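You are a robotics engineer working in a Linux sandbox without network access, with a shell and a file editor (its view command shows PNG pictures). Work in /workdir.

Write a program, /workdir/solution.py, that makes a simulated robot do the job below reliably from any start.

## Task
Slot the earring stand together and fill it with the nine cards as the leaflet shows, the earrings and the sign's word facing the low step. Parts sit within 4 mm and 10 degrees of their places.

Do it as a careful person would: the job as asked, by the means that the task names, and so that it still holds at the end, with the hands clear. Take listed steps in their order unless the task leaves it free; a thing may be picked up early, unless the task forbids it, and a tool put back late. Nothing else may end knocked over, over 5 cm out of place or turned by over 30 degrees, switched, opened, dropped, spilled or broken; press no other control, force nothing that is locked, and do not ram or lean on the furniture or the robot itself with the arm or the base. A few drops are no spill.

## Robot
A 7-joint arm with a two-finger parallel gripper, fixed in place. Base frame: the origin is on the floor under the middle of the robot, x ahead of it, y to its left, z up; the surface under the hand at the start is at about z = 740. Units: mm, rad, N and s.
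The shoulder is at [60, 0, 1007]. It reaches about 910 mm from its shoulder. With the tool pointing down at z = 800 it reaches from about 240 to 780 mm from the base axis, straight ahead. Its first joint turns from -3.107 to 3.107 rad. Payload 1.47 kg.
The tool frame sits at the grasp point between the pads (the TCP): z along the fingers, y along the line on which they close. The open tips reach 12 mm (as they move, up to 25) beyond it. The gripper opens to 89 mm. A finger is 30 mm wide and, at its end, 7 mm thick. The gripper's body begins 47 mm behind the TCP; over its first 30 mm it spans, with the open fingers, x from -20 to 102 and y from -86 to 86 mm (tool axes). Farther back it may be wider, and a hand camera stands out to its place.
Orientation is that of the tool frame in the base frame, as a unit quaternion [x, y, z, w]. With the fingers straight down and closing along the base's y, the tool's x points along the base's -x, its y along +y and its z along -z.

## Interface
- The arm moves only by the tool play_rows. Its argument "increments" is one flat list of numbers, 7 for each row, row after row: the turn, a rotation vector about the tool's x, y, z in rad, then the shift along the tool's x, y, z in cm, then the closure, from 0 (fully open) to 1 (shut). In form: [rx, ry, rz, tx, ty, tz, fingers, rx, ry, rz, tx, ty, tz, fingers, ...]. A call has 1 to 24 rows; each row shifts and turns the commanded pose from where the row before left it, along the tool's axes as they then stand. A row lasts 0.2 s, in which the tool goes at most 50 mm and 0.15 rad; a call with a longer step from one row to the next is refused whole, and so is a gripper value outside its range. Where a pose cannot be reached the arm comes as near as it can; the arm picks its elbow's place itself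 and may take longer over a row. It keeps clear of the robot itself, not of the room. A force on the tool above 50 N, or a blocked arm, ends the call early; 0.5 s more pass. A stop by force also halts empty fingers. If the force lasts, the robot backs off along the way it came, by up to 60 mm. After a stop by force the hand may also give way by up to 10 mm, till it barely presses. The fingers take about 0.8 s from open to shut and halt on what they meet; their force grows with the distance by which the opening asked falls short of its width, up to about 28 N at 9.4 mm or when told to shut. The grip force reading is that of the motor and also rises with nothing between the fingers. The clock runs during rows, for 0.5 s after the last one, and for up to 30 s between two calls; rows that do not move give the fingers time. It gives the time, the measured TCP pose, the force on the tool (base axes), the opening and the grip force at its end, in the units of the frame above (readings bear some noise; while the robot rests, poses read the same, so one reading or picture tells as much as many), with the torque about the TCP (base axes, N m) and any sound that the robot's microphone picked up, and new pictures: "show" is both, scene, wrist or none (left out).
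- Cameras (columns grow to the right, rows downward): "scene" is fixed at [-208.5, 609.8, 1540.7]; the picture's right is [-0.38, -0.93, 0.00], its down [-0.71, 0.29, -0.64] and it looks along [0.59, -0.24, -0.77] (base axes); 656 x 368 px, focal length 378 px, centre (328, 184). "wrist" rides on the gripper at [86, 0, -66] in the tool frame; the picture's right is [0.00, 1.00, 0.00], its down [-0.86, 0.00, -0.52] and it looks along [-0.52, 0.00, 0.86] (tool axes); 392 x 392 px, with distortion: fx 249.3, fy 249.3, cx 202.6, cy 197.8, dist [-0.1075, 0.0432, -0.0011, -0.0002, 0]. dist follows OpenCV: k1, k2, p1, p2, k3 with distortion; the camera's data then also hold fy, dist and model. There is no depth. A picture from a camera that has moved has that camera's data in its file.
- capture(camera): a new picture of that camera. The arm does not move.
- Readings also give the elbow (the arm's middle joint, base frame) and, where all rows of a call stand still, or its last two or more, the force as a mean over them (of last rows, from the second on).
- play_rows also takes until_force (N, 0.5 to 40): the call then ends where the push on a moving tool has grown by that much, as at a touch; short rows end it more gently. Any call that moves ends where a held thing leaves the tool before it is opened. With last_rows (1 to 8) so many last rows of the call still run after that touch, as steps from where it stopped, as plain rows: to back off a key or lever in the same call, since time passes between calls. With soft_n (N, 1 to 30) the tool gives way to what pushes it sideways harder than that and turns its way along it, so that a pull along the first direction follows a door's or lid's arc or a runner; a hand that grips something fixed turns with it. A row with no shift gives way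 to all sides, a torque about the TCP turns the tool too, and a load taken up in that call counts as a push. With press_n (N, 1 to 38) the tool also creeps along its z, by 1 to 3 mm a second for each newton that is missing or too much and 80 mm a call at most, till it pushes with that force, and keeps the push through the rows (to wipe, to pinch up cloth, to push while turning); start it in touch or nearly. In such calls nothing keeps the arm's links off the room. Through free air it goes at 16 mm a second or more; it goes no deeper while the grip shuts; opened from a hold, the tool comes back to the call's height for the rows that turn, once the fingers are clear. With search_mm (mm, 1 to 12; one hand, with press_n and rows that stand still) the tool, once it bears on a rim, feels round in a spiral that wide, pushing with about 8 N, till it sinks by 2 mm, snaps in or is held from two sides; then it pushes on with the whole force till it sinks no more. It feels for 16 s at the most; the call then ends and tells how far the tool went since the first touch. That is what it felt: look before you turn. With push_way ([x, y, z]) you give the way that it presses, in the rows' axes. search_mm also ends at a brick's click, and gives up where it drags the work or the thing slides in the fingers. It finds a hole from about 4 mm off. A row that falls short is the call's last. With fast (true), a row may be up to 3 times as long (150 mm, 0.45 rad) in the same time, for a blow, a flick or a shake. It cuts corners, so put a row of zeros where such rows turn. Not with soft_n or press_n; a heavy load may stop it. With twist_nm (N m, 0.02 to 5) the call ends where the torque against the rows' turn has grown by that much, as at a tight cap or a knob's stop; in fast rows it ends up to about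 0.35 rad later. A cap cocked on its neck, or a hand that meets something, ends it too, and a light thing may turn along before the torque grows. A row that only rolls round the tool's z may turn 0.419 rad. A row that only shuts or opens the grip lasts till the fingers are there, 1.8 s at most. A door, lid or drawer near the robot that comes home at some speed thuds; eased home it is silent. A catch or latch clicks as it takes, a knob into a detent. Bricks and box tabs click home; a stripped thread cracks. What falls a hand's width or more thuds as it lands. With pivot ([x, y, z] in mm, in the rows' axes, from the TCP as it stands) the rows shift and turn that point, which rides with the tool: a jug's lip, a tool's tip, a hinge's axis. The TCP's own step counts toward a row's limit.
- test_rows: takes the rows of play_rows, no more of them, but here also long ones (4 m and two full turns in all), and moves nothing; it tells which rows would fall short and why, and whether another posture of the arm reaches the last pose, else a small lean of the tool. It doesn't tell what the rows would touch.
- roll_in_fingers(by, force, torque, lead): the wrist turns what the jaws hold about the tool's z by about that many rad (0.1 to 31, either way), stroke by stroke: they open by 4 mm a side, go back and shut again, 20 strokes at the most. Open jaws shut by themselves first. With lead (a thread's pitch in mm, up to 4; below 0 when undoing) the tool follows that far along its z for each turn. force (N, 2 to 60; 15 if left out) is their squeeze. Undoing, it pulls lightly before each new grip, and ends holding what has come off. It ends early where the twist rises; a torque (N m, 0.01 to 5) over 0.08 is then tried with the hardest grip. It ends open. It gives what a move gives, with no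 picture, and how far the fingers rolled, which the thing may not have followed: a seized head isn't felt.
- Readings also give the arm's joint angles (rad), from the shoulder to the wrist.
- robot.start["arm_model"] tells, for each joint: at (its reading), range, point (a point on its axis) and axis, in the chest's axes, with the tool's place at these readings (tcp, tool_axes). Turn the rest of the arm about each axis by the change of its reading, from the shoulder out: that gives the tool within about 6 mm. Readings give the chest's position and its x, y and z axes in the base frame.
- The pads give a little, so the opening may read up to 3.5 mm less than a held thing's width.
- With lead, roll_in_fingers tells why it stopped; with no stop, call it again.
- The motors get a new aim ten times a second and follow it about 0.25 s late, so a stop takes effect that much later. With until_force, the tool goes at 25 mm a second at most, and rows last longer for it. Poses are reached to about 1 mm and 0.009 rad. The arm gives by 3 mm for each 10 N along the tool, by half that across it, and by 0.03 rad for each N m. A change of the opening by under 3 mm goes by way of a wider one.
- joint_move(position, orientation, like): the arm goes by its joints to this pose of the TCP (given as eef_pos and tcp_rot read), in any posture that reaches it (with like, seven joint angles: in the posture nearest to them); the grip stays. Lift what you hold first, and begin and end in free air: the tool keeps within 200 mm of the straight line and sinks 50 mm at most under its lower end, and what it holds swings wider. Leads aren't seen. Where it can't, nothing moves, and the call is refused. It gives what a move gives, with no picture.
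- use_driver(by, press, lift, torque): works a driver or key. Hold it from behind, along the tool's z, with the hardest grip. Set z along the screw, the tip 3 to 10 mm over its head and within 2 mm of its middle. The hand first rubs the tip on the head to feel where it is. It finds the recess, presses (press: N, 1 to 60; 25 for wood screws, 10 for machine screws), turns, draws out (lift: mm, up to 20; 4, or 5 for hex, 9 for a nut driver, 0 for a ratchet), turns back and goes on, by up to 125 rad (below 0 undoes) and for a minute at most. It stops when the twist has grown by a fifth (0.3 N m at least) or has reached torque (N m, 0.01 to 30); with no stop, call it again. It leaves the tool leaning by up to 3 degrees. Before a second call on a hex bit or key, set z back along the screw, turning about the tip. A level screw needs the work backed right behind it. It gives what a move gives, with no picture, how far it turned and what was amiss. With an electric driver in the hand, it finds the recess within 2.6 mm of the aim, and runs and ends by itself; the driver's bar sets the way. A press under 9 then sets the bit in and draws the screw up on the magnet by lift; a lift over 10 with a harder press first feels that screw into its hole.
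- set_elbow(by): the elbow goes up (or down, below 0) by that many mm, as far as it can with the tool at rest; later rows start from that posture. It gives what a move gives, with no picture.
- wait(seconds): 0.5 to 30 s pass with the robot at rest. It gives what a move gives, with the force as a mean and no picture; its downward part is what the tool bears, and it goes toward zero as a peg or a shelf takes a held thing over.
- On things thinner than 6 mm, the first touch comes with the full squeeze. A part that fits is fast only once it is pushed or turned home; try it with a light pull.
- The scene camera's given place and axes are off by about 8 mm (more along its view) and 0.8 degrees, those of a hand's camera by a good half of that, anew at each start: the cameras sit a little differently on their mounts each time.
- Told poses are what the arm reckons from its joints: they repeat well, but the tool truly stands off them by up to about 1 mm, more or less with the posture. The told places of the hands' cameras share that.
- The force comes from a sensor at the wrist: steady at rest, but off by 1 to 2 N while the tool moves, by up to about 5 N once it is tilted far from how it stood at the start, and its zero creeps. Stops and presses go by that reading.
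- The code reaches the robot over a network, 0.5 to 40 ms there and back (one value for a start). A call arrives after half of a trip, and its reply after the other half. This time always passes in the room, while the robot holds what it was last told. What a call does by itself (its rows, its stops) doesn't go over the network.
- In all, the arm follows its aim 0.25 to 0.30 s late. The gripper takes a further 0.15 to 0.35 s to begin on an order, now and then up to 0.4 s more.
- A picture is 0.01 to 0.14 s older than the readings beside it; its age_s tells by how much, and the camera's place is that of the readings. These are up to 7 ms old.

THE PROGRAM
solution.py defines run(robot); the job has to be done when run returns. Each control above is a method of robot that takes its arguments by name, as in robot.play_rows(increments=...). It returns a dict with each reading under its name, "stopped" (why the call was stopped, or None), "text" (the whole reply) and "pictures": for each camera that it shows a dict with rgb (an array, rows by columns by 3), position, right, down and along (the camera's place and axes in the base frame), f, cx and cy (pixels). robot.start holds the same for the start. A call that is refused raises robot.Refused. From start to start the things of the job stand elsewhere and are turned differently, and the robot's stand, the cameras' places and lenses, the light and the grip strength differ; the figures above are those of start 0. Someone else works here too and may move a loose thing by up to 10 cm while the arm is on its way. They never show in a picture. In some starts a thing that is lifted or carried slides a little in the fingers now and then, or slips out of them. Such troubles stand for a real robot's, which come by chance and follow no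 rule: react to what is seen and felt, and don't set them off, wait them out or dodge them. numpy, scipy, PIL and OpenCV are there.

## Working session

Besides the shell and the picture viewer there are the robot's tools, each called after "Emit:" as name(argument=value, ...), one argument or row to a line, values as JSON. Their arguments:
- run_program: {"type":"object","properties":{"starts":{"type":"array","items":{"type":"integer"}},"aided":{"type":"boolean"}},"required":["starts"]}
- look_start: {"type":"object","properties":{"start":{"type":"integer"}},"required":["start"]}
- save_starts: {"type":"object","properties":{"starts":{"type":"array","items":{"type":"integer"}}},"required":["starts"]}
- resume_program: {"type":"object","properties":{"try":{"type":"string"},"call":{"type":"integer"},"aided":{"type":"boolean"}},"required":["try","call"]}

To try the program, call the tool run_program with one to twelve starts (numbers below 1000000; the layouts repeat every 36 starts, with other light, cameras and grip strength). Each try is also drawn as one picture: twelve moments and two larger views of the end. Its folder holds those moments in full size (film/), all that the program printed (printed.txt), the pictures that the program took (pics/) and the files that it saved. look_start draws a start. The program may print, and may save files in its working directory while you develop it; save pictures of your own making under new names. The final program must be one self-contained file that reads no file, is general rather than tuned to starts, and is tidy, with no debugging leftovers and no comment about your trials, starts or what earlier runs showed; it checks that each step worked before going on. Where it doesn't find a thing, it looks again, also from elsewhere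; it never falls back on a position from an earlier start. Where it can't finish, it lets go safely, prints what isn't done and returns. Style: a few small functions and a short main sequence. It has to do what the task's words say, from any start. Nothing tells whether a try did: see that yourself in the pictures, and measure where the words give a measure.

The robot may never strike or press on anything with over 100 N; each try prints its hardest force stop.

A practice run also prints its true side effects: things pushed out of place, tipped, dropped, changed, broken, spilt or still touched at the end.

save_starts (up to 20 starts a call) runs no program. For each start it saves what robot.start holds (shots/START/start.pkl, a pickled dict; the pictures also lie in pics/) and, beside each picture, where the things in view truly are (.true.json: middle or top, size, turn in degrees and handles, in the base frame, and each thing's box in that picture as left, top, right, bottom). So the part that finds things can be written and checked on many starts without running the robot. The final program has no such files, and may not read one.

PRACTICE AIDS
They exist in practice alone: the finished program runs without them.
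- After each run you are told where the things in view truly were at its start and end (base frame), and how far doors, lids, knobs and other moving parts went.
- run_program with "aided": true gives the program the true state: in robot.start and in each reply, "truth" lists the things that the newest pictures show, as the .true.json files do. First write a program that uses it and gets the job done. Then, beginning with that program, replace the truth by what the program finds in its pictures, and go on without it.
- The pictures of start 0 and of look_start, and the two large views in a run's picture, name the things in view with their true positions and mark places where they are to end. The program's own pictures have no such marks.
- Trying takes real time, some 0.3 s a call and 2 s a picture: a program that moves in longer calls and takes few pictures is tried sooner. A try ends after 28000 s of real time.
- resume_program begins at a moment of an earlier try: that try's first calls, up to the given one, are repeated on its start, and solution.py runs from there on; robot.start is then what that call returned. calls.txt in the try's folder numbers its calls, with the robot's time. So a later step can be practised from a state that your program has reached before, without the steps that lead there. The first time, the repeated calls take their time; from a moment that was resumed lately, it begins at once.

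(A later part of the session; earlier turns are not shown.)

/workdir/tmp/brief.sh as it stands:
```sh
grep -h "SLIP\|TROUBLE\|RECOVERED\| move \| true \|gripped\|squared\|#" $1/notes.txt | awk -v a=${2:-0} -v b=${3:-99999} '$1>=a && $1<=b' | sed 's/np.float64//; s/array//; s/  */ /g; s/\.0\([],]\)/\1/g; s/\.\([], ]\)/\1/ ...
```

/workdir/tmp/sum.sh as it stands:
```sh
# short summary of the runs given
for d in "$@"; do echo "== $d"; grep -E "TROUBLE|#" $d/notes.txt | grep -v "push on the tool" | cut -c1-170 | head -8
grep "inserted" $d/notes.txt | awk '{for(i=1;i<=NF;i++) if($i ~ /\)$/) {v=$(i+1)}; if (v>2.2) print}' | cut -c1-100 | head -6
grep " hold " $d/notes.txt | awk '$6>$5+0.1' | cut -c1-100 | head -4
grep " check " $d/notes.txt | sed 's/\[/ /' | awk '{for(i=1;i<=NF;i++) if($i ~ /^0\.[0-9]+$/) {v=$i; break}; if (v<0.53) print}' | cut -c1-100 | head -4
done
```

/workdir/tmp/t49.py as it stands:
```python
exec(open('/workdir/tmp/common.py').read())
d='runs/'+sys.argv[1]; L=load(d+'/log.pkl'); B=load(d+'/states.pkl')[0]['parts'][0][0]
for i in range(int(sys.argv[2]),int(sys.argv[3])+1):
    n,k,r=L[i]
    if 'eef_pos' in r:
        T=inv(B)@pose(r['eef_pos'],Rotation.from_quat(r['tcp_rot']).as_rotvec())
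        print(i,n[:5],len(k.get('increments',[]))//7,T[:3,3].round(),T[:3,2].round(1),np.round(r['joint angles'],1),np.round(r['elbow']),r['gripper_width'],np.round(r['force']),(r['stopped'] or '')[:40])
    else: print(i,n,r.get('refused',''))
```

Emit:
run_program(
  starts=[160,161,162,163,164,165,166,167,168,169,170,171],
)

```text
start 160: the program ran to its end; ended at 734 s after 326 calls; force stops 0; side effects: none; picture: runs/044_start160/film.png
truly, at the start (base frame, mm): stepped side middle [540.0, 334.0, 847.0], turned -45.0 degrees; stepped side middle [603.0, 271.0, 847.0], turned -45.0 degrees; slotted rail middle [305.0, 252.0, 761.0], turned -49.0 degrees; red disc earring card middle [113.0, 544.0, 786.0], turned -45.0 degrees; teal disc earring card middle [195.0, 539.0, 786.0], turned -45.0 degrees; yellow disc earring card middle [30.0, 549.0, 786.0], turned -45.0 degrees; slotted rail middle [491.0, 139.0, 761.0], turned 137.0 degrees; teal drop earring card middle [107.0, 626.0, 786.0], turned -45.0 degrees; yellow drop earring card middle [117.0, 461.0, 786.0], turned -45.0 degrees; red drop earring card middle [156.0, 500.0, 786.0], turned -45.0 degrees; slotted rail middle [506.0, 185.0, 761.0], turned -47.0 degrees; yellow bar earring card middle [74.0, 505.0, 786.0], turned -45.0 degrees; red bar earring card middle [69.0, 588.0, 786.0], turned -45.0 degrees; teal bar earring card middle [151.0, 583.0, 786.0], turned -45.0 degrees; earrings sign middle [237.0, 654.0, 773.0], turned -45.0 degrees; earring stand base middle [361.0, 438.0, 761.0], turned -45.0 degrees
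truly, at the end (base frame, mm): stepped side middle [300.0, 498.0, 851.0], turned -45.0 degrees; stepped side middle [420.0, 377.0, 851.0], turned -45.0 degrees; slotted rail middle [322.0, 399.0, 795.0], turned -45.0 degrees; red disc earring card middle [280.0, 433.0, 823.0], turned -45.0 degrees; teal disc earring card middle [318.0, 395.0, 823.0], turned -45.0 degrees; yellow disc earring card middle [356.0, 357.0, 823.0], turned -45.0 degrees; slotted rail middle [353.0, 431.0, 829.0], turned 135.0 degrees; teal drop earring card middle [311.0, 464.0, 857.0], turned -45.0 degrees; yellow drop earring card middle [348.0, 426.0, 857.0], turned -45.0 degrees; red drop earring card middle [386.0, 388.0, 857.0], turned -45.0 degrees; slotted rail middle [384.0, 462.0, 863.0], turned -45.0 degrees; yellow bar earring card middle [342.0, 496.0, 891.0], turned -45.0 degrees; red bar earring card middle [379.0, 458.0, 891.0], turned -45.0 degrees; teal bar earring card middle [418.0, 420.0, 891.0], turned -45.0 degrees; earrings sign middle [405.0, 482.0, 941.0], turned -45.0 degrees; earring stand base middle [360.0, 438.0, 761.0], turned -45.0 degrees
The stand is complete.

start 161: the program ran to its end; ended at 722 s after 306 calls; force stops 0; side effects: none; picture: runs/044_start161/film.png
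truly, at the start (base frame, mm): stepped side middle [540.0, 334.0, 847.0], turned -45.0 degrees; stepped side middle [603.0, 271.0, 847.0], turned -45.0 degrees; slotted rail middle [496.0, 475.0, 761.0], turned -55.0 degrees; red disc earring card middle [113.0, 544.0, 786.0], turned -45.0 degrees; teal disc earring card middle [195.0, 539.0, 786.0], turned -45.0 degrees; yellow disc earring card middle [30.0, 549.0, 786.0], turned -45.0 degrees; slotted rail middle [503.0, 148.0, 761.0], turned -45.0 degrees; teal drop earring card middle [107.0, 626.0, 786.0], turned -45.0 degrees; yellow drop earring card middle [117.0, 461.0, 786.0], turned -45.0 degrees; red drop earring card middle [156.0, 500.0, 786.0], turned -45.0 degrees; slotted rail middle [698.0, 288.0, 761.0], turned 53.0 degrees; yellow bar earring card middle [74.0, 505.0, 786.0], turned -45.0 degrees; red bar earring card middle [69.0, 588.0, 786.0], turned -45.0 degrees; teal bar earring card middle [151.0, 583.0, 786.0], turned -45.0 degrees; earrings sign middle [237.0, 654.0, 773.0], turned -45.0 degrees; earring stand base middle [361.0, 438.0, 761.0], turned -45.0 degrees
truly, at the end (base frame, mm): stepped side middle [300.0, 498.0, 851.0], turned -45.0 degrees; stepped side middle [421.0, 378.0, 851.0], turned -45.0 degrees; slotted rail middle [385.0, 463.0, 863.0], turned -45.0 degrees; red disc earring card middle [281.0, 435.0, 823.0], turned -45.0 degrees; teal disc earring card middle [320.0, 396.0, 823.0], turned -45.0 degrees; yellow disc earring card middle [358.0, 358.0, 823.0], turned -45.0 degrees; slotted rail middle [324.0, 401.0, 795.0], turned -45.0 degrees; teal drop earring card middle [311.0, 466.0, 857.0], turned -45.0 degrees; yellow drop earring card middle [349.0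, 428.0, 857.0], turned -45.0 degrees; red drop earring card middle [388.0, 390.0, 857.0], turned -45.0 degrees; slotted rail middle [354.0, 432.0, 829.0], turned 135.0 degrees; yellow bar earring card middle [344.0, 499.0, 892.0], turned -44.0 degrees; red bar earring card middle [380.0, 459.0, 891.0], turned -45.0 degrees; teal bar earring card middle [419.0, 421.0, 891.0], turned -45.0 degrees; earrings sign middle [406.0, 484.0, 941.0], turned -45.0 degrees; earring stand base middle [361.0, 439.0, 761.0], turned -45.0 degrees
middle rail: it has been moved
The stand is complete.

start 162: the program ran to its end; ended at 626 s after 274 calls; force stops 0; side effects: none; picture: runs/044_start162/film.png
truly, at the start (base frame, mm): stepped side middle [610.0, 334.0, 847.0], turned -45.0 degrees; stepped side middle [674.0, 271.0, 847.0], turned -45.0 degrees; slotted rail middle [436.0, 174.0, 760.0], turned -34.0 degrees; red disc earring card middle [183.0, 544.0, 786.0], turned -45.0 degrees; teal disc earring card middle [266.0, 539.0, 786.0], turned -45.0 degrees; yellow disc earring card middle [101.0, 549.0, 786.0], turned -45.0 degrees; slotted rail middle [530.0, 190.0, 761.0], turned -45.0 degrees; teal drop earring card middle [178.0, 626.0, 786.0], turned -45.0 degrees; yellow drop earring card middle [188.0, 461.0, 786.0], turned -45.0 degrees; red drop earring card middle [227.0, 500.0, 786.0], turned -45.0 degrees; slotted rail middle [711.0, 211.0, 761.0], turned 49.0 degrees; yellow bar earring card middle [144.0, 505.0, 786.0], turned -45.0 degrees; red bar earring card middle [139.0, 588.0, 786.0], turned -45.0 degrees; teal bar earring card middle [222.0, 583.0, 786.0], turned -45.0 degrees; earrings sign middle [308.0, 654.0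, 773.0], turned -45.0 degrees
truly, at the end (base frame, mm): stepped side middle [372.0, 499.0, 851.0], turned -45.0 degrees; stepped side middle [492.0, 379.0, 851.0], turned -45.0 degrees; slotted rail middle [394.0, 401.0, 795.0], turned -45.0 degrees; red disc earring card middle [352.0, 435.0, 823.0], turned -45.0 degrees; teal disc earring card middle [390.0, 397.0, 823.0], turned -45.0 degrees; yellow disc earring card middle [428.0, 359.0, 823.0], turned -45.0 degrees; slotted rail middle [426.0, 433.0, 829.0], turned -45.0 degrees; teal drop earring card middle [383.0, 466.0, 857.0], turned -45.0 degrees; yellow drop earring card middle [421.0, 428.0, 857.0], turned -45.0 degrees; red drop earring card middle [459.0, 390.0, 857.0], turned -45.0 degrees; slotted rail middle [456.0, 464.0, 863.0], turned 135.0 degrees; yellow bar earring card middle [414.0, 497.0, 891.0], turned -45.0 degrees; red bar earring card middle [452.0, 459.0, 891.0], turned -45.0 degrees; teal bar earring card middle [490.0, 422.0, 891.0], turned -45.0 degrees; earrings sign middle [477.0, 485.0, 941.0], turned -45.0 degrees; earring stand base middle [431.0, 439.0, 761.0], turned -45.0 degrees
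The stand is complete.

start 163: the program ran to its end; ended at 1068 s after 448 calls; force stops 0; side effects: none; picture: runs/044_start163/film.png
truly, at the start (base frame, mm): stepped side middle [540.0, 264.0, 847.0], turned -45.0 degrees; stepped side middle [603.0, 200.0, 847.0], turned -45.0 degrees; slotted rail middle [390.0, 88.0, 761.0], turned 132.0 degrees; red disc earring card middle [113.0, 473.0, 786.0], turned -45.0 degrees; teal disc earring card middle [195.0, 468.0, 786.0], turned -45.0 degrees; yellow disc earring card middle [30.0, 478.0, 786.0], turned -45.0 degrees; slotted rail middle [419.0, 129.0, 761.0], turned -42.0 degrees; teal drop earring card middle [107.0, 556.0, 786.0], turned -45.0 degrees; yellow drop earring card middle [117.0, 390.0, 786.0], turned -45.0 degrees; red drop earring card middle [156.0, 429.0, 786.0], turned -45.0 degrees; slotted rail middle [497.0, 158.0, 761.0], turned -45.0 degrees; yellow bar earring card middle [74.0, 434.0, 786.0], turned -45.0 degrees; red bar earring card middle [69.0, 517.0, 786.0], turned -45.0 degrees; teal bar earring card middle [151.0, 512.0, 786.0], turned -45.0 degrees; earrings sign middle [237.0, 583.0, 773.0], turned -45.0 degrees; earring stand board middle [343.0, 350.0, 753.0], turned -45.0 degrees
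truly, at the end (base frame, mm): stepped side middle [300.0, 427.0, 851.0], turned -45.0 degrees; stepped side middle [421.0, 307.0, 851.0], turned -45.0 degrees; slotted rail middle [384.0, 392.0, 863.0], turned 135.0 degrees; red disc earring card middle [281.0, 362.0, 823.0], turned -45.0 degrees; teal disc earring card middle [318.0, 325.0, 823.0], turned -45.0 degrees; yellow disc earring card middle [357.0, 287.0, 823.0], turned -45.0 degrees; slotted rail middle [354.0, 360.0, 829.0], turned -45.0 degrees; teal drop earring card middle [312.0, 393.0, 857.0], turned -45.0 degrees; yellow drop earring card middle [350.0, 355.0, 857.0], turned -45.0 degrees; red drop earring card middle [388.0, 317.0, 857.0], turned -45.0 degrees; slotted rail middle [323.0, 329.0, 795.0], turned -45.0 degrees; yellow bar earring card middle [342.0, 425.0, 891.0], turned -45.0 degrees; red bar earring card middle [380.0, 387.0, 891.0], turned -45.0 degrees; teal bar earring card middle [419.0, 349.0, 891.0], turned -45.0 degrees; earrings sign middle [406.0, 412.0, 941.0], turned -45.0 degrees; earring stand base middle [361.0, 367.0, 761.0], turned -45.0 degrees
low rail: it has been moved
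red bar: it slipped out
red bar: it slipped out
The stand is complete.

start 164: the program ran to its end; ended at 722 s after 308 calls; force stops 0; side effects: none; picture: runs/044_start164/film.png
truly, at the start (base frame, mm): stepped side middle [504.0, 441.0, 847.0], turned -45.0 degrees; stepped side middle [568.0, 377.0, 847.0], turned -45.0 degrees; slotted rail middle [265.0, 321.0, 749.0], turned -48.0 degrees; red disc earring card middle [77.0, 650.0, 786.0], turned -45.0 degrees; teal disc earring card middle [160.0, 645.0, 786.0], turned -45.0 degrees; yellow disc earring card middle [-5.0, 655.0, 786.0], turned -45.0 degrees; slotted rail middle [424.0, 296.0, 761.0], turned -45.0 degrees; teal drop earring card middle [72.0, 733.0, 786.0], turned -45.0 degrees; yellow drop earring card middle [82.0, 567.0, 786.0], turned -45.0 degrees; red drop earring card middle [121.0, 606.0, 786.0], turned -45.0 degrees; slotted rail middle [641.0, 346.0, 760.0], turned 69.0 degrees; yellow bar earring card middle [38.0, 611.0, 786.0], turned -45.0 degrees; red bar earring card middle [33.0, 694.0, 786.0], turned -45.0 degrees; teal bar earring card middle [116.0, 689.0, 786.0], turned -45.0 degrees; earrings sign middle [202.0, 760.0, 773.0], turned -45.0 degrees; earring stand base middle [325.0, 544.0, 761.0], turned -45.0 degrees
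truly, at the end (base frame, mm): stepped side middle [265.0, 604.0, 851.0], turned -45.0 degrees; stepped side middle [385.0, 484.0, 851.0], turned -45.0 degrees; slotted rail middle [349.0, 568.0, 863.0], turned -45.0 degrees; red disc earring card middle [245.0, 539.0, 823.0], turned -45.0 degrees; teal disc earring card middle [283.0, 502.0, 823.0], turned -45.0 degrees; yellow disc earring card middle [321.0, 464.0, 823.0], turned -45.0 degrees; slotted rail middle [318.0, 538.0, 829.0], turned -45.0 degrees; teal drop earring card middle [275.0, 571.0, 857.0], turned -45.0 degrees; yellow drop earring card middle [313.0, 533.0, 857.0], turned -45.0 degrees; red drop earring card middle [351.0, 495.0, 857.0], turned -45.0 degrees; slotted rail middle [287.0, 506.0, 795.0], turned 135.0 degrees; yellow bar earring card middle [306.0, 602.0, 891.0], turned -45.0 degrees; red bar earring card middle [344.0, 564.0, 891.0], turned -45.0 degrees; teal bar earring card middle [383.0, 526.0, 891.0], turned -45.0 degrees; earrings sign middle [370.0, 589.0, 941.0], turned -45.0 degrees; earring stand base middle [325.0, 544.0, 761.0], turned -45.0 degrees
middle rail: it slipped out
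The stand is complete.

start 165: the program ran to its end; ended at 612 s after 275 calls; force stops 0; side effects: none; picture: runs/044_start165/film.png
truly, at the start (base frame, mm): stepped side middle [469.0, 405.0, 847.0], turned -45.0 degrees; stepped side middle [532.0, 342.0, 847.0], turned -45.0 degrees; slotted rail middle [313.0, 267.0, 761.0], turned -52.0 degrees; red disc earring card middle [42.0, 615.0, 786.0], turned -45.0 degrees; teal disc earring card middle [125.0, 610.0, 786.0], turned -45.0 degrees; yellow disc earring card middle [-41.0, 620.0, 786.0], turned -45.0 degrees; slotted rail middle [388.0, 261.0, 761.0], turned -45.0 degrees; teal drop earring card middle [37.0, 697.0, 786.0], turned -45.0 degrees; yellow drop earring card middle [47.0, 532.0, 786.0], turned -45.0 degrees; red drop earring card middle [86.0, 571.0, 786.0], turned -45.0 degrees; slotted rail middle [426.0, 299.0, 761.0], turned -45.0 degrees; yellow bar earring card middle [3.0, 576.0, 786.0], turned -45.0 degrees; red bar earring card middle [-2.0, 658.0, 786.0], turned -45.0 degrees; teal bar earring card middle [81.0, 653.0, 786.0], turned -45.0 degrees; earrings sign middle [166.0, 725.0, 773.0], turned -45.0 degrees; earring stand base middle [290.0, 509.0, 761.0], turned -45.0 degrees
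truly, at the end (base frame, mm): stepped side middle [230.0, 569.0, 851.0], turned -45.0 degrees; stepped side middle [350.0, 448.0, 851.0], turned -45.0 degrees; slotted rail middle [252.0, 470.0, 795.0], turned -45.0 degrees; red disc earring card middle [210.0, 504.0, 823.0], turned -45.0 degrees; teal disc earring card middle [248.0, 466.0, 823.0], turned -45.0 degrees; yellow disc earring card middle [287.0, 428.0, 823.0], turned -45.0 degrees; slotted rail middle [314.0, 533.0, 863.0], turned -45.0 degrees; teal drop earring card middle [241.0, 535.0, 857.0], turned -45.0 degrees; yellow drop earring card middle [279.0, 497.0, 857.0], turned -45.0 degrees; red drop earring card middle [317.0, 459.0, 857.0], turned -45.0 degrees; slotted rail middle [283.0, 502.0, 829.0], turned -45.0 degrees; yellow bar earring card middle [272.0, 568.0, 892.0], turned -45.0 degrees; red bar earring card middle [309.0, 529.0, 891.0], turned -45.0 degrees; teal bar earring card middle [347.0, 491.0, 891.0], turned -45.0 degrees; earrings sign middle [335.0, 554.0, 941.0], turned -45.0 degrees; earring stand base middle [290.0, 509.0, 761.0], turned -45.0 degrees
The stand is complete.

start 166: the program ran to its end; ended at 592 s after 257 calls; force stops 0; side effects: none; picture: runs/044_start166/film.png
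truly, at the start (base frame, mm): stepped side middle [504.0, 299.0, 847.0], turned -45.0 degrees; stepped side middle [568.0, 235.0, 847.0], turned -45.0 degrees; slotted rail middle [385.0, 117.0, 761.0], turned -45.0 degrees; red disc earring card middle [77.0, 509.0, 786.0], turned -45.0 degrees; teal disc earring card middle [160.0, 504.0, 786.0], turned -45.0 degrees; yellow disc earring card middle [-5.0, 514.0, 786.0], turned -45.0 degrees; slotted rail middle [424.0, 155.0, 761.0], turned -45.0 degrees; teal drop earring card middle [72.0, 591.0, 786.0], turned -45.0 degrees; yellow drop earring card middle [82.0, 426.0, 786.0], turned -45.0 degrees; red drop earring card middle [121.0, 465.0, 786.0], turned -45.0 degrees; slotted rail middle [462.0, 193.0, 761.0], turned -45.0 degrees; yellow bar earring card middle [38.0, 470.0, 786.0], turned -45.0 degrees; red bar earring card middle [33.0, 552.0, 786.0], turned -45.0 degrees; teal bar earring card middle [116.0, 547.0, 786.0], turned -45.0 degrees; earrings sign middle [202.0, 619.0, 773.0], turned -45.0 degrees; earring stand base middle [325.0, 403.0, 761.0], turned -45.0 degrees
truly, at the end (base frame, mm): stepped side middle [266.0, 463.0, 851.0], turned -45.0 degrees; stepped side middle [386.0, 343.0, 851.0], turned -45.0 degrees; slotted rail middle [288.0, 365.0, 795.0], turned -45.0 degrees; red disc earring card middle [246.0, 399.0, 823.0], turned -45.0 degrees; teal disc earring card middle [284.0, 361.0, 823.0], turned -45.0 degrees; yellow disc earring card middle [322.0, 323.0, 823.0], turned -45.0 degrees; slotted rail middle [351.0, 428.0, 863.0], turned -45.0 degrees; teal drop earring card middle [277.0, 430.0, 857.0], turned -45.0 degrees; yellow drop earring card middle [315.0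, 392.0, 857.0], turned -45.0 degrees; red drop earring card middle [353.0, 354.0, 857.0], turned -45.0 degrees; slotted rail middle [319.0, 397.0, 829.0], turned -45.0 degrees; yellow bar earring card middle [308.0, 461.0, 891.0], turned -45.0 degrees; red bar earring card middle [346.0, 424.0, 891.0], turned -45.0 degrees; teal bar earring card middle [384.0, 385.0, 891.0], turned -45.0 degrees; earrings sign middle [371.0, 449.0, 941.0], turned -45.0 degrees; earring stand base middle [325.0, 403.0, 761.0], turned -45.0 degrees
The stand is complete.

start 167: the program ran to its end; ended at 645 s after 291 calls; force stops 0; side effects: none; picture: runs/044_start167/film.png
truly, at the start (base frame, mm): stepped side middle [469.0, 334.0, 847.0], turned -45.0 degrees; stepped side middle [532.0, 271.0, 847.0], turned -45.0 degrees; slotted rail middle [252.0, 215.0, 760.0], turned -32.0 degrees; red disc earring card middle [42.0, 544.0, 786.0], turned -45.0 degrees; teal disc earring card middle [125.0, 539.0, 786.0], turned -45.0 degrees; yellow disc earring card middle [-41.0, 549.0, 786.0], turned -45.0 degrees; slotted rail middle [388.0, 190.0, 761.0], turned -45.0 degrees; teal drop earring card middle [37.0, 626.0, 786.0], turned -45.0 degrees; yellow drop earring card middle [47.0, 461.0, 786.0], turned -45.0 degrees; red drop earring card middle [86.0, 500.0, 786.0], turned -45.0 degrees; slotted rail middle [426.0, 228.0, 761.0], turned -45.0 degrees; yellow bar earring card middle [3.0, 505.0, 786.0], turned -45.0 degrees; red bar earring card middle [-2.0, 588.0, 786.0], turned -45.0 degrees; teal bar earring card middle [81.0, 583.0, 786.0], turned -45.0 degrees; earrings sign middle [166.0, 654.0, 773.0], turned -45.0 degrees; earring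 stand base middle [290.0, 438.0, 761.0], turned -45.0 degrees
truly, at the end (base frame, mm): stepped side middle [229.0, 498.0, 851.0], turned -45.0 degrees; stepped side middle [349.0, 378.0, 851.0], turned -45.0 degrees; slotted rail middle [313.0, 463.0, 863.0], turned -45.0 degrees; red disc earring card middle [208.0, 435.0, 823.0], turned -45.0 degrees; teal disc earring card middle [247.0, 397.0, 823.0], turned -45.0 degrees; yellow disc earring card middle [285.0, 358.0, 823.0], turned -45.0 degrees; slotted rail middle [282.0, 432.0, 829.0], turned -45.0 degrees; teal drop earring card middle [239.0, 465.0, 857.0], turned -45.0 degrees; yellow drop earring card middle [277.0, 427.0, 857.0], turned -45.0 degrees; red drop earring card middle [315.0, 389.0, 857.0], turned -45.0 degrees; slotted rail middle [251.0, 401.0, 795.0], turned -45.0 degrees; yellow bar earring card middle [270.0, 497.0, 891.0], turned -45.0 degrees; red bar earring card middle [309.0, 459.0, 891.0], turned -45.0 degrees; teal bar earring card middle [347.0, 421.0, 891.0], turned -45.0 degrees; earrings sign middle [334.0, 483.0, 941.0], turned -45.0 degrees; earring stand base middle [290.0, 438.0, 761.0], turned -45.0 degrees
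The stand is complete.

start 168: the program ran to its end; ended at 1773 s after 668 calls; force stops 0; side effects: none; picture: runs/044_start168/film.png
truly, at the start (base frame, mm): stepped side middle [610.0, 334.0, 847.0], turned -45.0 degrees; stepped side middle [674.0, 271.0, 847.0], turned -45.0 degrees; slotted rail middle [477.0, 114.0, 749.0], turned 134.0 degrees; red disc earring card middle [183.0, 544.0, 786.0], turned -45.0 degrees; teal disc earring card middle [266.0, 539.0, 786.0], turned -45.0 degrees; yellow disc earring card middle [101.0, 549.0, 786.0], turned -45.0 degrees; slotted rail middle [549.0, 356.0, 761.0], turned 49.0 degrees; teal drop earring card middle [178.0, 626.0, 786.0], turned -45.0 degrees; yellow drop earring card middle [188.0, 461.0, 786.0], turned -45.0 degrees; red drop earring card middle [227.0, 500.0, 786.0], turned -45.0 degrees; slotted rail middle [733.0, 198.0, 754.0], turned -127.0 degrees; yellow bar earring card middle [144.0, 505.0, 786.0], turned -45.0 degrees; red bar earring card middle [139.0, 588.0, 786.0], turned -45.0 degrees; teal bar earring card middle [222.0, 583.0, 786.0], turned -45.0 degrees; earrings sign middle [308.0, 654.0, 773.0], turned -45.0 degrees; earring stand base middle [431.0, 438.0, 761.0], turned -45.0 degrees
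truly, at the end (base frame, mm): stepped side middle [491.0, 378.0, 851.0], turned -45.0 degrees; stepped side middle [370.0, 497.0, 851.0], turned -45.0 degrees; slotted rail middle [424.0, 430.0, 829.0], turned 135.0 degrees; red disc earring card middle [350.0, 434.0, 823.0], turned -45.0 degrees; teal disc earring card middle [389.0, 395.0, 823.0], turned -45.0 degrees; yellow disc earring card middle [427.0, 357.0, 823.0], turned -45.0 degrees; slotted rail middle [393.0, 400.0, 795.0], turned -45.0 degrees; teal drop earring card middle [381.0, 464.0, 857.0], turned -45.0 degrees; yellow drop earring card middle [420.0, 425.0, 857.0], turned -45.0 degrees; red drop earring card middle [458.0, 388.0, 857.0], turned -45.0 degrees; slotted rail middle [455.0, 462.0, 863.0], turned -45.0 degrees; yellow bar earring card middle [412.0, 496.0, 891.0], turned -45.0 degrees; red bar earring card middle [451.0, 457.0, 891.0], turned -45.0 degrees; teal bar earring card middle [488.0, 420.0, 891.0], turned -45.0 degrees; earrings sign middle [475.0, 483.0, 941.0], turned -45.0 degrees; earring stand base middle [431.0, 438.0, 761.0], turned -45.0 degrees
left side: it has been moved
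left side: something lies in its place
yellow drop: it slipped out
yellow drop: it slipped out
yellow drop: it slipped out
red bar: it slipped out
yellow drop: it slipped out
yellow drop: the fingers missed it
The stand is complete.

start 169: the program ran to its end; ended at 662 s after 282 calls; force stops 0; side effects: none; picture: runs/044_start169/film.png
truly, at the start (base frame, mm): stepped side middle [575.0, 299.0, 847.0], turned -45.0 degrees; stepped side middle [639.0, 235.0, 847.0], turned -45.0 degrees; slotted rail middle [456.0, 117.0, 761.0], turned -45.0 degrees; red disc earring card middle [148.0, 509.0, 786.0], turned -45.0 degrees; teal disc earring card middle [231.0, 504.0, 786.0], turned -45.0 degrees; yellow disc earring card middle [65.0, 514.0, 786.0], turned -45.0 degrees; slotted rail middle [494.0, 155.0, 761.0], turned -45.0 degrees; teal drop earring card middle [143.0, 591.0, 786.0], turned -45.0 degrees; yellow drop earring card middle [153.0, 426.0, 786.0], turned -45.0 degrees; red drop earring card middle [192.0, 465.0, 786.0], turned -45.0 degrees; slotted rail middle [682.0, 196.0, 761.0], turned 51.0 degrees; yellow bar earring card middle [109.0, 470.0, 786.0], turned -45.0 degrees; red bar earring card middle [104.0, 552.0, 786.0], turned -45.0 degrees; teal bar earring card middle [187.0, 547.0, 786.0], turned -45.0 degrees; earrings sign middle [272.0, 619.0, 773.0], turned -45.0 degrees; earring stand base middle [396.0, 403.0, 761.0], turned -45.0 degrees
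truly, at the end (base frame, mm): stepped side middle [336.0, 463.0, 851.0], turned -45.0 degrees; stepped side middle [456.0, 343.0, 851.0], turned -45.0 degrees; slotted rail middle [358.0, 365.0, 795.0], turned -45.0 degrees; red disc earring card middle [316.0, 399.0, 823.0], turned -45.0 degrees; teal disc earring card middle [354.0, 360.0, 823.0], turned -45.0 degrees; yellow disc earring card middle [392.0, 323.0, 823.0], turned -45.0 degrees; slotted rail middle [389.0, 396.0, 829.0], turned -45.0 degrees; teal drop earring card middle [348.0, 430.0, 858.0], turned -45.0 degrees; yellow drop earring card middle [384.0, 391.0, 857.0], turned -45.0 degrees; red drop earring card middle [423.0, 353.0, 857.0], turned -45.0 degrees; slotted rail middle [420.0, 427.0, 863.0], turned 135.0 degrees; yellow bar earring card middle [377.0, 461.0, 891.0], turned -45.0 degrees; red bar earring card middle [417.0, 425.0, 892.0], turned -45.0 degrees; teal bar earring card middle [454.0, 385.0, 891.0], turned -45.0 degrees; earrings sign middle [440.0, 448.0, 941.0], turned -45.0 degrees; earring stand base middle [396.0, 403.0, 761.0], turned -45.0 degrees
low rail: it slipped out
The stand is complete.

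start 170: the program ran to its end; ended at 608 s after 268 calls; force stops 0; side effects: none; picture: runs/044_start170/film.png
truly, at the start (base frame, mm): stepped side middle [469.0, 334.0, 847.0], turned -45.0 degrees; stepped side middle [532.0, 271.0, 847.0], turned -45.0 degrees; slotted rail middle [293.0, 185.0, 761.0], turned -40.0 degrees; red disc earring card middle [42.0, 544.0, 786.0], turned -45.0 degrees; teal disc earring card middle [125.0, 539.0, 786.0], turned -45.0 degrees; yellow disc earring card middle [-41.0, 549.0, 786.0], turned -45.0 degrees; slotted rail middle [388.0, 190.0, 761.0], turned -45.0 degrees; teal drop earring card middle [37.0, 626.0, 786.0], turned -45.0 degrees; yellow drop earring card middle [47.0, 461.0, 786.0], turned -45.0 degrees; red drop earring card middle [86.0, 500.0, 786.0], turned -45.0 degrees; slotted rail middle [558.0, 221.0, 761.0], turned -126.0 degrees; yellow bar earring card middle [3.0, 505.0, 786.0], turned -45.0 degrees; red bar earring card middle [-2.0, 588.0, 786.0], turned -45.0 degrees; teal bar earring card middle [81.0, 583.0, 786.0], turned -45.0 degrees; earrings sign middle [166.0, 654.0, 773.0], turned -45.0 degrees; earring stand base middle [290.0, 438.0, 761.0], turned -45.0 degrees
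truly, at the end (base frame, mm): stepped side middle [230.0, 498.0, 851.0], turned -45.0 degrees; stepped side middle [350.0, 378.0, 851.0], turned -45.0 degrees; slotted rail middle [283.0, 431.0, 829.0], turned -45.0 degrees; red disc earring card middle [210.0, 434.0, 823.0], turned -45.0 degrees; teal disc earring card middle [248.0, 396.0, 823.0], turned -45.0 degrees; yellow disc earring card middle [286.0, 358.0, 823.0], turned -45.0 degrees; slotted rail middle [314.0, 463.0, 863.0], turned -45.0 degrees; teal drop earring card middle [242.0, 467.0, 858.0], turned -45.0 degrees; yellow drop earring card middle [278.0, 427.0, 857.0], turned -45.0 degrees; red drop earring card middle [317.0, 389.0, 857.0], turned -45.0 degrees; slotted rail middle [252.0, 400.0, 795.0], turned -45.0 degrees; yellow bar earring card middle [271.0, 497.0, 891.0], turned -45.0 degrees; red bar earring card middle [310.0, 458.0, 891.0], turned -45.0 degrees; teal bar earring card middle [348.0, 420.0, 891.0], turned -45.0 degrees; earrings sign middle [335.0, 483.0, 941.0], turned -45.0 degrees; earring stand base middle [290.0, 438.0, 761.0], turned -45.0 degrees
The stand is complete.

start 171: the program ran to its end; ended at 707 s after 298 calls; force stops 0; side effects: none; picture: runs/044_start171/film.png
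truly, at the start (base frame, mm): stepped side middle [575.0, 441.0, 847.0], turned -45.0 degrees; stepped side middle [639.0, 377.0, 847.0], turned -45.0 degrees; slotted rail middle [456.0, 258.0, 761.0], turned -45.0 degrees; red disc earring card middle [148.0, 650.0, 786.0], turned -45.0 degrees; teal disc earring card middle [231.0, 645.0, 786.0], turned -45.0 degrees; yellow disc earring card middle [65.0, 655.0, 786.0], turned -45.0 degrees; slotted rail middle [532.0, 241.0, 761.0], turned -43.0 degrees; teal drop earring card middle [143.0, 733.0, 786.0], turned -45.0 degrees; yellow drop earring card middle [153.0, 567.0, 786.0], turned -45.0 degrees; red drop earring card middle [192.0, 606.0, 786.0], turned -45.0 degrees; slotted rail middle [696.0, 318.0, 759.0], turned -113.0 degrees; yellow bar earring card middle [109.0, 611.0, 786.0], turned -45.0 degrees; red bar earring card middle [104.0, 694.0, 786.0], turned -45.0 degrees; teal bar earring card middle [187.0, 689.0, 786.0], turned -45.0 degrees; earrings sign middle [272.0, 760.0, 773.0], turned -45.0 degrees; earring stand base middle [396.0, 544.0, 761.0], turned -45.0 degrees
truly, at the end (base frame, mm): stepped side middle [334.0, 603.0, 851.0], turned -45.0 degrees; stepped side middle [455.0, 483.0, 851.0], turned -45.0 degrees; slotted rail middle [388.0, 537.0, 829.0], turned -45.0 degrees; red disc earring card middle [315.0, 539.0, 823.0], turned -45.0 degrees; teal disc earring card middle [353.0, 501.0, 823.0], turned -45.0 degrees; yellow disc earring card middle [391.0, 463.0, 823.0], turned -45.0 degrees; slotted rail middle [357.0, 506.0, 795.0], turned -45.0 degrees; teal drop earring card middle [345.0, 571.0, 857.0], turned -45.0 degrees; yellow drop earring card middle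 [384.0, 532.0, 857.0], turned -45.0 degrees; red drop earring card middle [422.0, 494.0, 857.0], turned -45.0 degrees; slotted rail middle [419.0, 568.0, 863.0], turned -45.0 degrees; yellow bar earring card middle [377.0, 602.0, 891.0], turned -45.0 degrees; red bar earring card middle [414.0, 564.0, 891.0], turned -45.0 degrees; teal bar earring card middle [453.0, 525.0, 891.0], turned -45.0 degrees; earrings sign middle [440.0, 588.0, 941.0], turned -45.0 degrees; earring stand base middle [394.0, 543.0, 761.0], turned -45.0 degrees
low rail: it has been moved
The stand is complete.
```

```bash
cd /workdir && sh tmp/brief.sh runs/044_start168 | grep -v "push on the tool" | head -70; sh tmp/sum.sh runs/044_start16[0-79] runs/044_start17*
```

```text
22 move low rail 0.56 24 0 [ 245 -125 10 0 0 180]
62 squared [-0.2 1.4 -0.6]
69 TROUBLE it has been moved
87 TROUBLE something lies in its place
190 gripped top rail 24.3 1.44 1
274 squared [-0.9 -1 5.1]
279 # play_rows 696.2 ['stopped in row 7: the held thing left the tool
279 TROUBLE it slipped out
301 move yellow drop 2.54 2.0 10 [ 231 -97 11 -65 29 -102]
309 gripped yellow drop 1.9 2.54 11
323 move yellow drop 1.04 22 0 [ 290 30 15 -0 -127 127]
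330 gripped yellow drop 21.8 1.04 1
351 gripped yellow drop 1.9 1.13 11
353 # play_rows 913.8 ['stopped in row 16: the held thing left the tool
353 TROUBLE it slipped out
372 move yellow drop 1.04 22 0 [ 290 30 15 -0 -127 127]
379 gripped yellow drop 22.1 1.04 1
400 gripped yellow drop 1.9 1.13 11
402 # play_rows 1055.9 ['stopped in row 24: the held thing left the tool
402 TROUBLE it slipped out
444 # play_rows 1147.2 ['heard: thud', 'stopped in row 12: the held thing left the tool
444 TROUBLE it slipped out
461 move red bar 1.04 26 0 [ 290 30 15 -0 -127 127]
468 gripped red bar 25.9 1.04 1
494 gripped red bar 1.9 1.34 11
498 squared [ 0 0.7 -0.6]
501 gripped red bar 1.9 1.34 1
537 move yellow drop 1.11 22 0 [ 290 30 15 -0 -127 127]
544 gripped yellow drop 22.1 1.11 1
546 # play_rows 1445.6 ['stopped in row 15: the held thing left the tool
546 TROUBLE it slipped out
572 gripped yellow drop 0.0 1.49 11
574 TROUBLE the fingers missed it
591 move yellow drop 1.11 22 0 [ 290 30 15 -0 -127 127]
598 gripped yellow drop 21.8 1.11 1
619 gripped yellow drop 1.9 1.13 11
623 squared [ 0.3 -0.3 -1.5]
626 gripped yellow drop 1.9 1.13 1
636 squared [0.2 0.7 5.1]
639 gripped yellow drop 1.9 1.13 1
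== runs/044_start160
55 inserted right side (0, 0) 5.5 [0.5 0.  1.2]
143 inserted yellow disc (0, 0) 5.6 [0.  0.1 0.7]
293 inserted sign (0, 0) 4.4 [0.2 0.4 1.4]
== runs/044_start161
73 TROUBLE it has been moved
== runs/044_start162
== runs/044_start163
63 TROUBLE it has been moved
267    # play_rows 616.3 ['heard: thud', 'stopped in row 24: the held thing left the tool; the commanded pose is now the measured one']
267 TROUBLE it slipped out
318    # play_rows 771.7 ['stopped in row 11: the held thing left the tool; the commanded pose is now the measured one']
318 TROUBLE it slipped out
265 inserted red bar (0, 0) 7.1 [-0.4 -0.8  1.1]
378 inserted yellow bar (0, 0) 10.5 [-0.2 -0.1  1.4]
393 inserted yellow bar (0, 0) 5.2 [-0.4 -0.5  1.3]
403 inserted yellow bar (1.6, 0) 5.1 [-0.9 -0.5  1.2]
411 inserted yellow bar (-1.6, 0) 5.1 [-0.7 -0.8  1.4]
== runs/044_start164
85    # play_rows 209.0 ['stopped in row 7: the held thing left the tool; the commanded pose is now the measured one']
85 TROUBLE it slipped out
182 inserted red disc (0, 0) 6.7 [ 0.4 -1.1  0.6]
48 hold right side 0.67 0.82 [ 5.2 -0.1 -2.  -0.  -2.  -0. ]
== runs/044_start165
160 inserted red drop (0, 0) 5.5 [-0.6  0.1  1. ]
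266 inserted sign (0, 0) 3.5 [-1.  -0.2  0.9]
== runs/044_start166
== runs/044_start167
177 inserted red drop (0, 0) 9.0 [ 0.1 -0.2 -0.1]
== runs/044_start169
64    # play_rows 158.9 ['stopped in row 8: the held thing left the tool; the commanded pose is now the measured one']
64 TROUBLE it slipped out
168 inserted red disc (0, 0) 3.9 [-0.9 -0.4  0. ]
199 inserted yellow drop (0, 0) 3.6 [-0.6  0.1  0.2]
== runs/044_start170
== runs/044_start171
67 TROUBLE it has been moved
```

View /workdir/runs/044_start168/film.png

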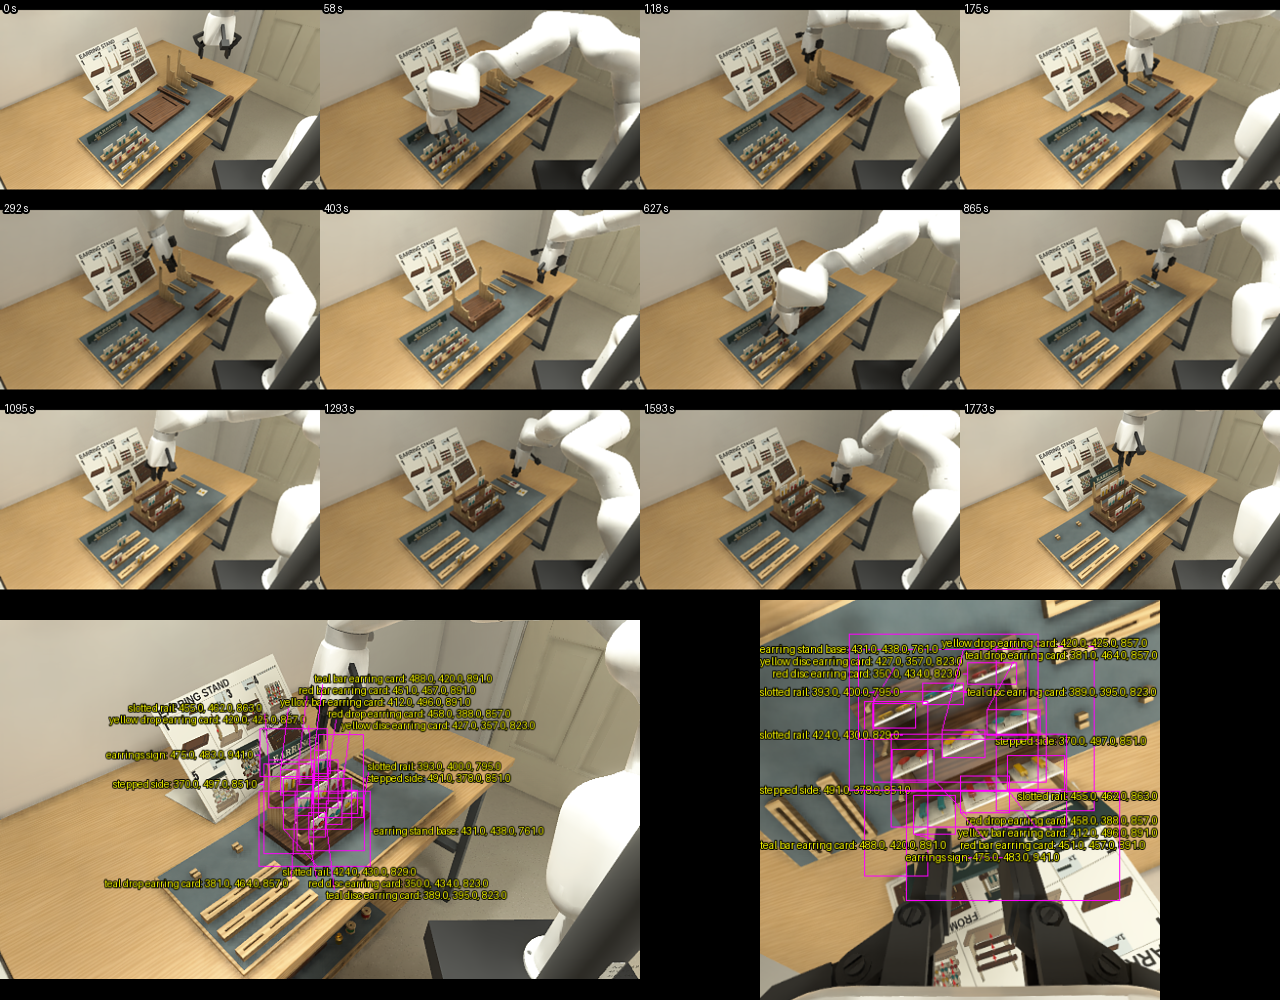

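```bash
cd /workdir && awk '$1>=36 && $1<=90' runs/044_start168/notes.txt | cut -c1-150 | grep -v "push on the tool"; python tmp/t49.py runs/044_start168 58 68; echo; awk '$1>=45 && $1<=82' runs/044_start160/notes.txt | cut -c1-150 | grep -v "push on the tool"; grep -c "" /dev/null; grep -H -B3 "squared" runs/03[2-9]*/notes.txt runs/04*/notes.txt | grep "inserted.*\(side\|sign\)" | cut -c1-110
```

```text
43 inspect 0.83 [-0.6 -0.8 -1.   0.   0.   0. ] 0
46   fit pick SIDE 0.78 [ 0.7  0.3  0.1 -0.1  0.1 -0.2]
49 shut 6.1 [0.2 0.1 0.3]
49 gripped left side 6.1 [0.2 0.1 0.3] 27.5 0.11 1
52 hold left side 0.73 0.73 [-0.2 -0.2  0.1 -0.   0.1 -0. ]
52   fit see_stand STAND 0.78 [ 0.2 -0.9 -0.3  0.   0.   0. ]
52   fit line_up BASE 0.79 [ 0. -0. -0.  0.  0.  0.]
54    push 8.4 [ 0.8 -0.6  0.1]
55    push 8.7 [ 1.5 -0.4  0.2]
56    push 7.9 [ 1.2 -0.1  0.2]
57    push 7.0 [ 1.9 -0.2  0.3]
58    push 6.4 [2.  0.  0.3]
59    push 5.4 [2.1 0.  0.3]
59 inserted left side (0, 0) 5.4 [1.7 1.8 1.4]
62 squared [-0.2  1.4 -0.6]
66   fit see_face SIDE 0.15 [-3.  -1.6 -0.2 -0.  -0.   0.9]
69   fit see_face SIDE 0.17 [-0.6 -0.7 -0.  -0.2 -0.   0.4]
69 TROUBLE it has been moved
75   fit see_board BOARD 0.79 [-0.2 -0.3  0.1 -0.  -0.  -0. ]
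75   fit see_board BOARD 0.79 [-0.4  0.9  0.1 -0.  -0.  -0. ]
75 board 0.79 [-0.2 -0.3  0.1 -0.  -0.  -0. ]
75   fit see_stand STAND 0.75 [-0.3 -0.   0.6 -0.  -0.   0.1]
75   fit see_stand STAND 0.75 [-0.1  0.3  0.6 -0.1 -0.   0.1]
77 votes 3.0 [-16.  41.  29.]
87 spot left side 0.8 [  4.  -5.  22. -62. -63.  74.]
87 TROUBLE something lies in its place

45 shut 6.0 [-0.3 -0.4  0.2]
45 gripped right side 6.0 [-0.3 -0.4  0.2] 20.6 0.11 1
48 hold right side 0.78 0.78 [ 0.1  0.1 -0.   0.  -0.   0. ]
48   fit see_stand STAND 0.8 [-0.5 -0.6  0.6  0.   0.1  0.2]
48   fit line_up BASE 0.79 [-0.   0.2 -0.1  0.1 -0.  -0.1]
50    push 8.2 [ 1.3 -0.   0.2]
51    push 7.9 [ 1.3 -0.1  0.2]
52    push 7.9 [1.6 0.1 0.3]
53    push 6.1 [ 1.7 -0.4  0.3]
54    push 5.8 [2.  0.1 0.3]
55    push 5.5 [0.7 0.3 0.1]
55 inserted right side (0, 0) 5.5 [0.5 0.  1.2]
58 squared [-0.9 -0.7 -0.1]
62   fit see_face SIDE 0.76 [-2.   0.2  0.2  0.4  0.1 -0.1]
64   fit pick SIDE 0.81 [-0.3 -0.1 -0.  -0.4  0.1  0. ]
67 shut 6.0 [-0.1 -0.6  0. ]
67 gripped right side 6.0 [-0.1 -0.6  0. ] 20.5 0.04 1
70 hold right side 0.79 0.79 [ 0.6 -0.1 -0.2 -0.  -0.2 -0. ]
70   fit see_stand STAND 0.8 [-0.1 -0.   0.4  0.   0.1  0.1]
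70   fit line_up BASE 0.83 [-0.   0.2 -0.1 -0.  -0.  -0.1]
72    push 0.3 [-0.2  0.2  0. ]
72 inserted right side (0, 0) 0.3 [-0.1 -0.6  0. ]
77   fit see_stand STAND 0.82 [ 0.1 -0.3 -0.7 -0.   0.   0. ]
77 check right side 0.74 [-0.7 -0.   0.1 -0.2 -0.3 -0.1]
0
runs/032_start114/notes.txt-43 inserted left side (0, 0) 6.5 [1.1 1.9 1.4]
runs/032_start125/notes.txt-39 inserted left side (0, 0) 4.6 [1.1 2.  1.3]
runs/034_start100/notes.txt-57 inserted right side (0, 0) 4.3 [0.9 0.9 0.7]
runs/034_start100/notes.txt-651 inserted sign (0, 0) 11.8 [ 0.6 -0.8 -0.6]
runs/034_start100/notes.txt-685 inserted sign (-2.5, 0) 7.8 [ 0.4 -0.8  0.4]
runs/034_start100/notes.txt-722 inserted sign (-5, 0) 15.5 [ 0.4 -1.1  0.1]
runs/040_start141/notes.txt-287 inserted sign (0, 0) 12.2 [1.5 0.3 1.4]
runs/040_start142/notes.txt-41 inserted left side (0, 0) 22.7 [ 1.4 -0.3  2. ]
runs/040_start142/notes.txt-75 inserted left side (-1.6, 0) 22.3 [ 0.1 -0.2  0.2]
runs/040_start146/notes.txt-278 inserted sign (0, 0) 15.4 [ 0.6 -0.2  0.5]
runs/042_start155/notes.txt-127 inserted right side (0, 0) 12.7 [-0.5 -0.2  0.4]
runs/044_start160/notes.txt-55 inserted right side (0, 0) 5.5 [0.5 0.  1.2]
runs/044_start160/notes.txt-293 inserted sign (0, 0) 4.4 [0.2 0.4 1.4]
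runs/044_start168/notes.txt-59 inserted left side (0, 0) 5.4 [1.7 1.8 1.4]Traceback (most recent call last):
  File "/workdir/tmp/t49.py", line 2, in <module>
    d='runs/'+sys.argv[1]; L=load(d+'/log.pkl'); B=load(d+'/states.pkl')[0]['parts'][0][0]
                             ~~~~^^^^^^^^^^^^^^
  File "<string>", line 12, in load
FileNotFoundError: [Errno 2] No such file or directory: 'runs/runs/044_start168/log.pkl'
```

```bash
cd /workdir && cat > tmp/t60.py <<'E'
import sys,re,glob
for f in sorted(sum((glob.glob(a+'/notes.txt') for a in sys.argv[2:]),[])):
    ps=[]
    for l in open(f):
        m=re.match(r'(\d+) +push (\S+) \[(.*)\]',l)
        if m: ps.append((float(m[2]),[float(v) for v in m[3].split()][:2]))
        m=re.match(r'(\d+) inserted (.*) \((.*)\)',l)
        if m:
            if re.search(sys.argv[1],m[2]) and len(ps)>(1 if 'side' in m[2] else 4): print(f[5:-10],m[1],m[2],m[3],' '.join('%.1f(%.1f,%.1f)'%(s,*a) for s,a in ps))
            ps=[]
E
python tmp/t60.py side runs/032_* runs/040_* runs/044_*; echo; python tmp/t60.py 'disc|drop|bar|sign|rail' runs/040_* runs/044_*; python tmp/t49.py 044_start168 58 66 | cut -c1-150
```

```text
032_start114 43 left side 0, 0 10.7(-0.1,-0.2) 8.6(1.0,-0.4) 8.5(1.7,0.1) 7.6(1.3,-0.1) 7.1(1.7,0.6) 6.5(2.2,-0.6)
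032_start125 39 left side 0, 0 7.4(0.9,-0.2) 7.9(1.3,0.1) 6.7(1.3,-0.1) 7.0(1.7,-0.1) 5.1(1.8,-0.0) 4.6(2.3,-0.5)
040_start142 41 left side 0, 0 25.5(0.5,-0.2) 26.1(0.4,-0.3) 24.9(0.5,0.1) 24.5(0.7,-0.1) 23.9(1.1,-0.1) 22.7(0.8,-0.0)
040_start142 63 left side 0, 0 31.8(0.4,-0.2) 22.2(0.6,-0.2) 22.4(0.5,0.1) 22.5(0.5,-0.3) 22.3(0.4,0.1) 22.2(0.4,-0.2)
040_start142 69 left side 1.6, 0 22.2(0.3,-0.0) 22.2(0.2,-0.1)
040_start142 75 left side -1.6, 0 22.3(-0.3,0.1) 22.3(-0.2,0.1)
040_start146 39 left side 0, 0 7.7(0.8,-0.0) 7.6(0.7,-0.0) 7.0(0.9,0.1) 6.6(1.3,-0.0) 5.8(1.6,0.1) 0.7(-1.2,0.2)
040_start148 35 left side 0, 0 9.3(1.3,-0.9) 0.7(0.3,-0.6)
044_start160 55 right side 0, 0 8.2(1.3,-0.0) 7.9(1.3,-0.1) 7.9(1.6,0.1) 6.1(1.7,-0.4) 5.8(2.0,0.1) 5.5(0.7,0.3)
044_start168 59 left side 0, 0 8.4(0.8,-0.6) 8.7(1.5,-0.4) 7.9(1.2,-0.1) 7.0(1.9,-0.2) 6.4(2.0,0.0) 5.4(2.1,0.0)

040_start141 287 sign 0, 0 12.2(-0.3,-0.1) 12.2(-0.2,-0.4) 12.3(-0.1,0.6) 12.3(0.1,-0.5) 12.3(-0.1,0.6) 12.2(-0.1,0.3)
040_start149 216 teal drop 0, 0 2.9(-0.4,0.3) 2.8(-0.4,-0.3) 2.7(0.2,-0.3) 3.0(-0.3,0.2) 2.7(-0.5,-0.3) 2.9(0.3,0.2)
044_start160 293 sign 0, 0 20.6(0.1,-0.3) 20.4(-0.2,0.6) 15.7(0.4,1.1) 4.6(-0.2,1.1) 4.4(-0.1,0.1)
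044_start163 403 yellow bar 1.6, 0 5.2(-0.3,-0.1) 5.2(0.2,0.6) 5.4(0.2,1.3) 5.3(0.1,0.4) 4.9(0.1,-0.4) 5.1(0.1,-0.1)
044_start164 182 red disc 0, 0 6.7(0.1,0.3) 6.6(-0.2,0.4) 6.6(0.1,0.5) 6.7(0.0,-0.4) 6.7(-0.1,-0.2)
044_start165 160 red drop 0, 0 5.5(0.2,0.5) 5.5(-0.3,0.3) 5.8(-0.1,-0.5) 5.5(-0.4,-0.1) 5.5(-0.1,-0.1)
044_start167 160 red disc 0, 0 7.2(0.3,1.7) 7.0(0.1,0.7) 6.9(-0.1,0.7) 6.3(-0.0,0.1) 1.1(-0.1,-0.2)
58 play_ 9 [-86.  59. 188.] [ 0.   0.2 -1. ] [ 0.8  0.5  0.2  1.5 -0.2  1.   0.3] [ 181.  147. 1236.] 6.1 [2. 2. 1.] stopped in row 8: the force on th
59 play_ 9 [-85.  60. 187.] [-0.   0.2 -1. ] [ 0.8  0.5  0.3  1.5 -0.2  1.   0.3] [ 182.  147. 1235.] 6.1 [2. 2. 1.] stopped in row 8: the force on th
60 play_ 9 [-85.  58. 215.] [-0.   0.1 -1. ] [ 0.8  0.5  0.3  1.4 -0.2  1.1  0.3] [ 179.  144. 1239.] 6.1 [-0.  0. -0.] 
61 play_ 11 [ 19.  56. 220.] [-0.   0.2 -1. ] [ 0.6  0.4  0.2  1.5 -0.1  1.1  0.1] [ 189.  112. 1251.] 6.1 [-0.  0. -0.] 
62 play_ 13 [ 20.  57. 193.] [-0.   0.2 -1. ] [ 0.6  0.4  0.2  1.6 -0.1  1.   0.1] [ 191.  114. 1249.] 6.1 [0. 0. 1.] stopped in row 11: the force on 
63 play_ 5 [ 20.  57. 193.] [-0.   0.2 -1. ] [ 0.6  0.4  0.2  1.6 -0.1  1.   0.1] [ 191.  114. 1249.] 25.9 [0. 0. 0.] 
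64 play_ 10 [ 20.  57. 259.] [-0.   0.2 -1. ] [ 0.6  0.4  0.2  1.4 -0.1  1.2  0.1] [ 185.  110. 1254.] 25.9 [0. 0. 0.] 
65 play_ 20 [ 58.  -5. 233.] [-0.2  0.2 -1. ] [0.6 0.2 0.1 1.8 0.2 1.  1. ] [ 152.   68. 1282.] 25.9 [-0.  0.  0.] 
66 capture 
```

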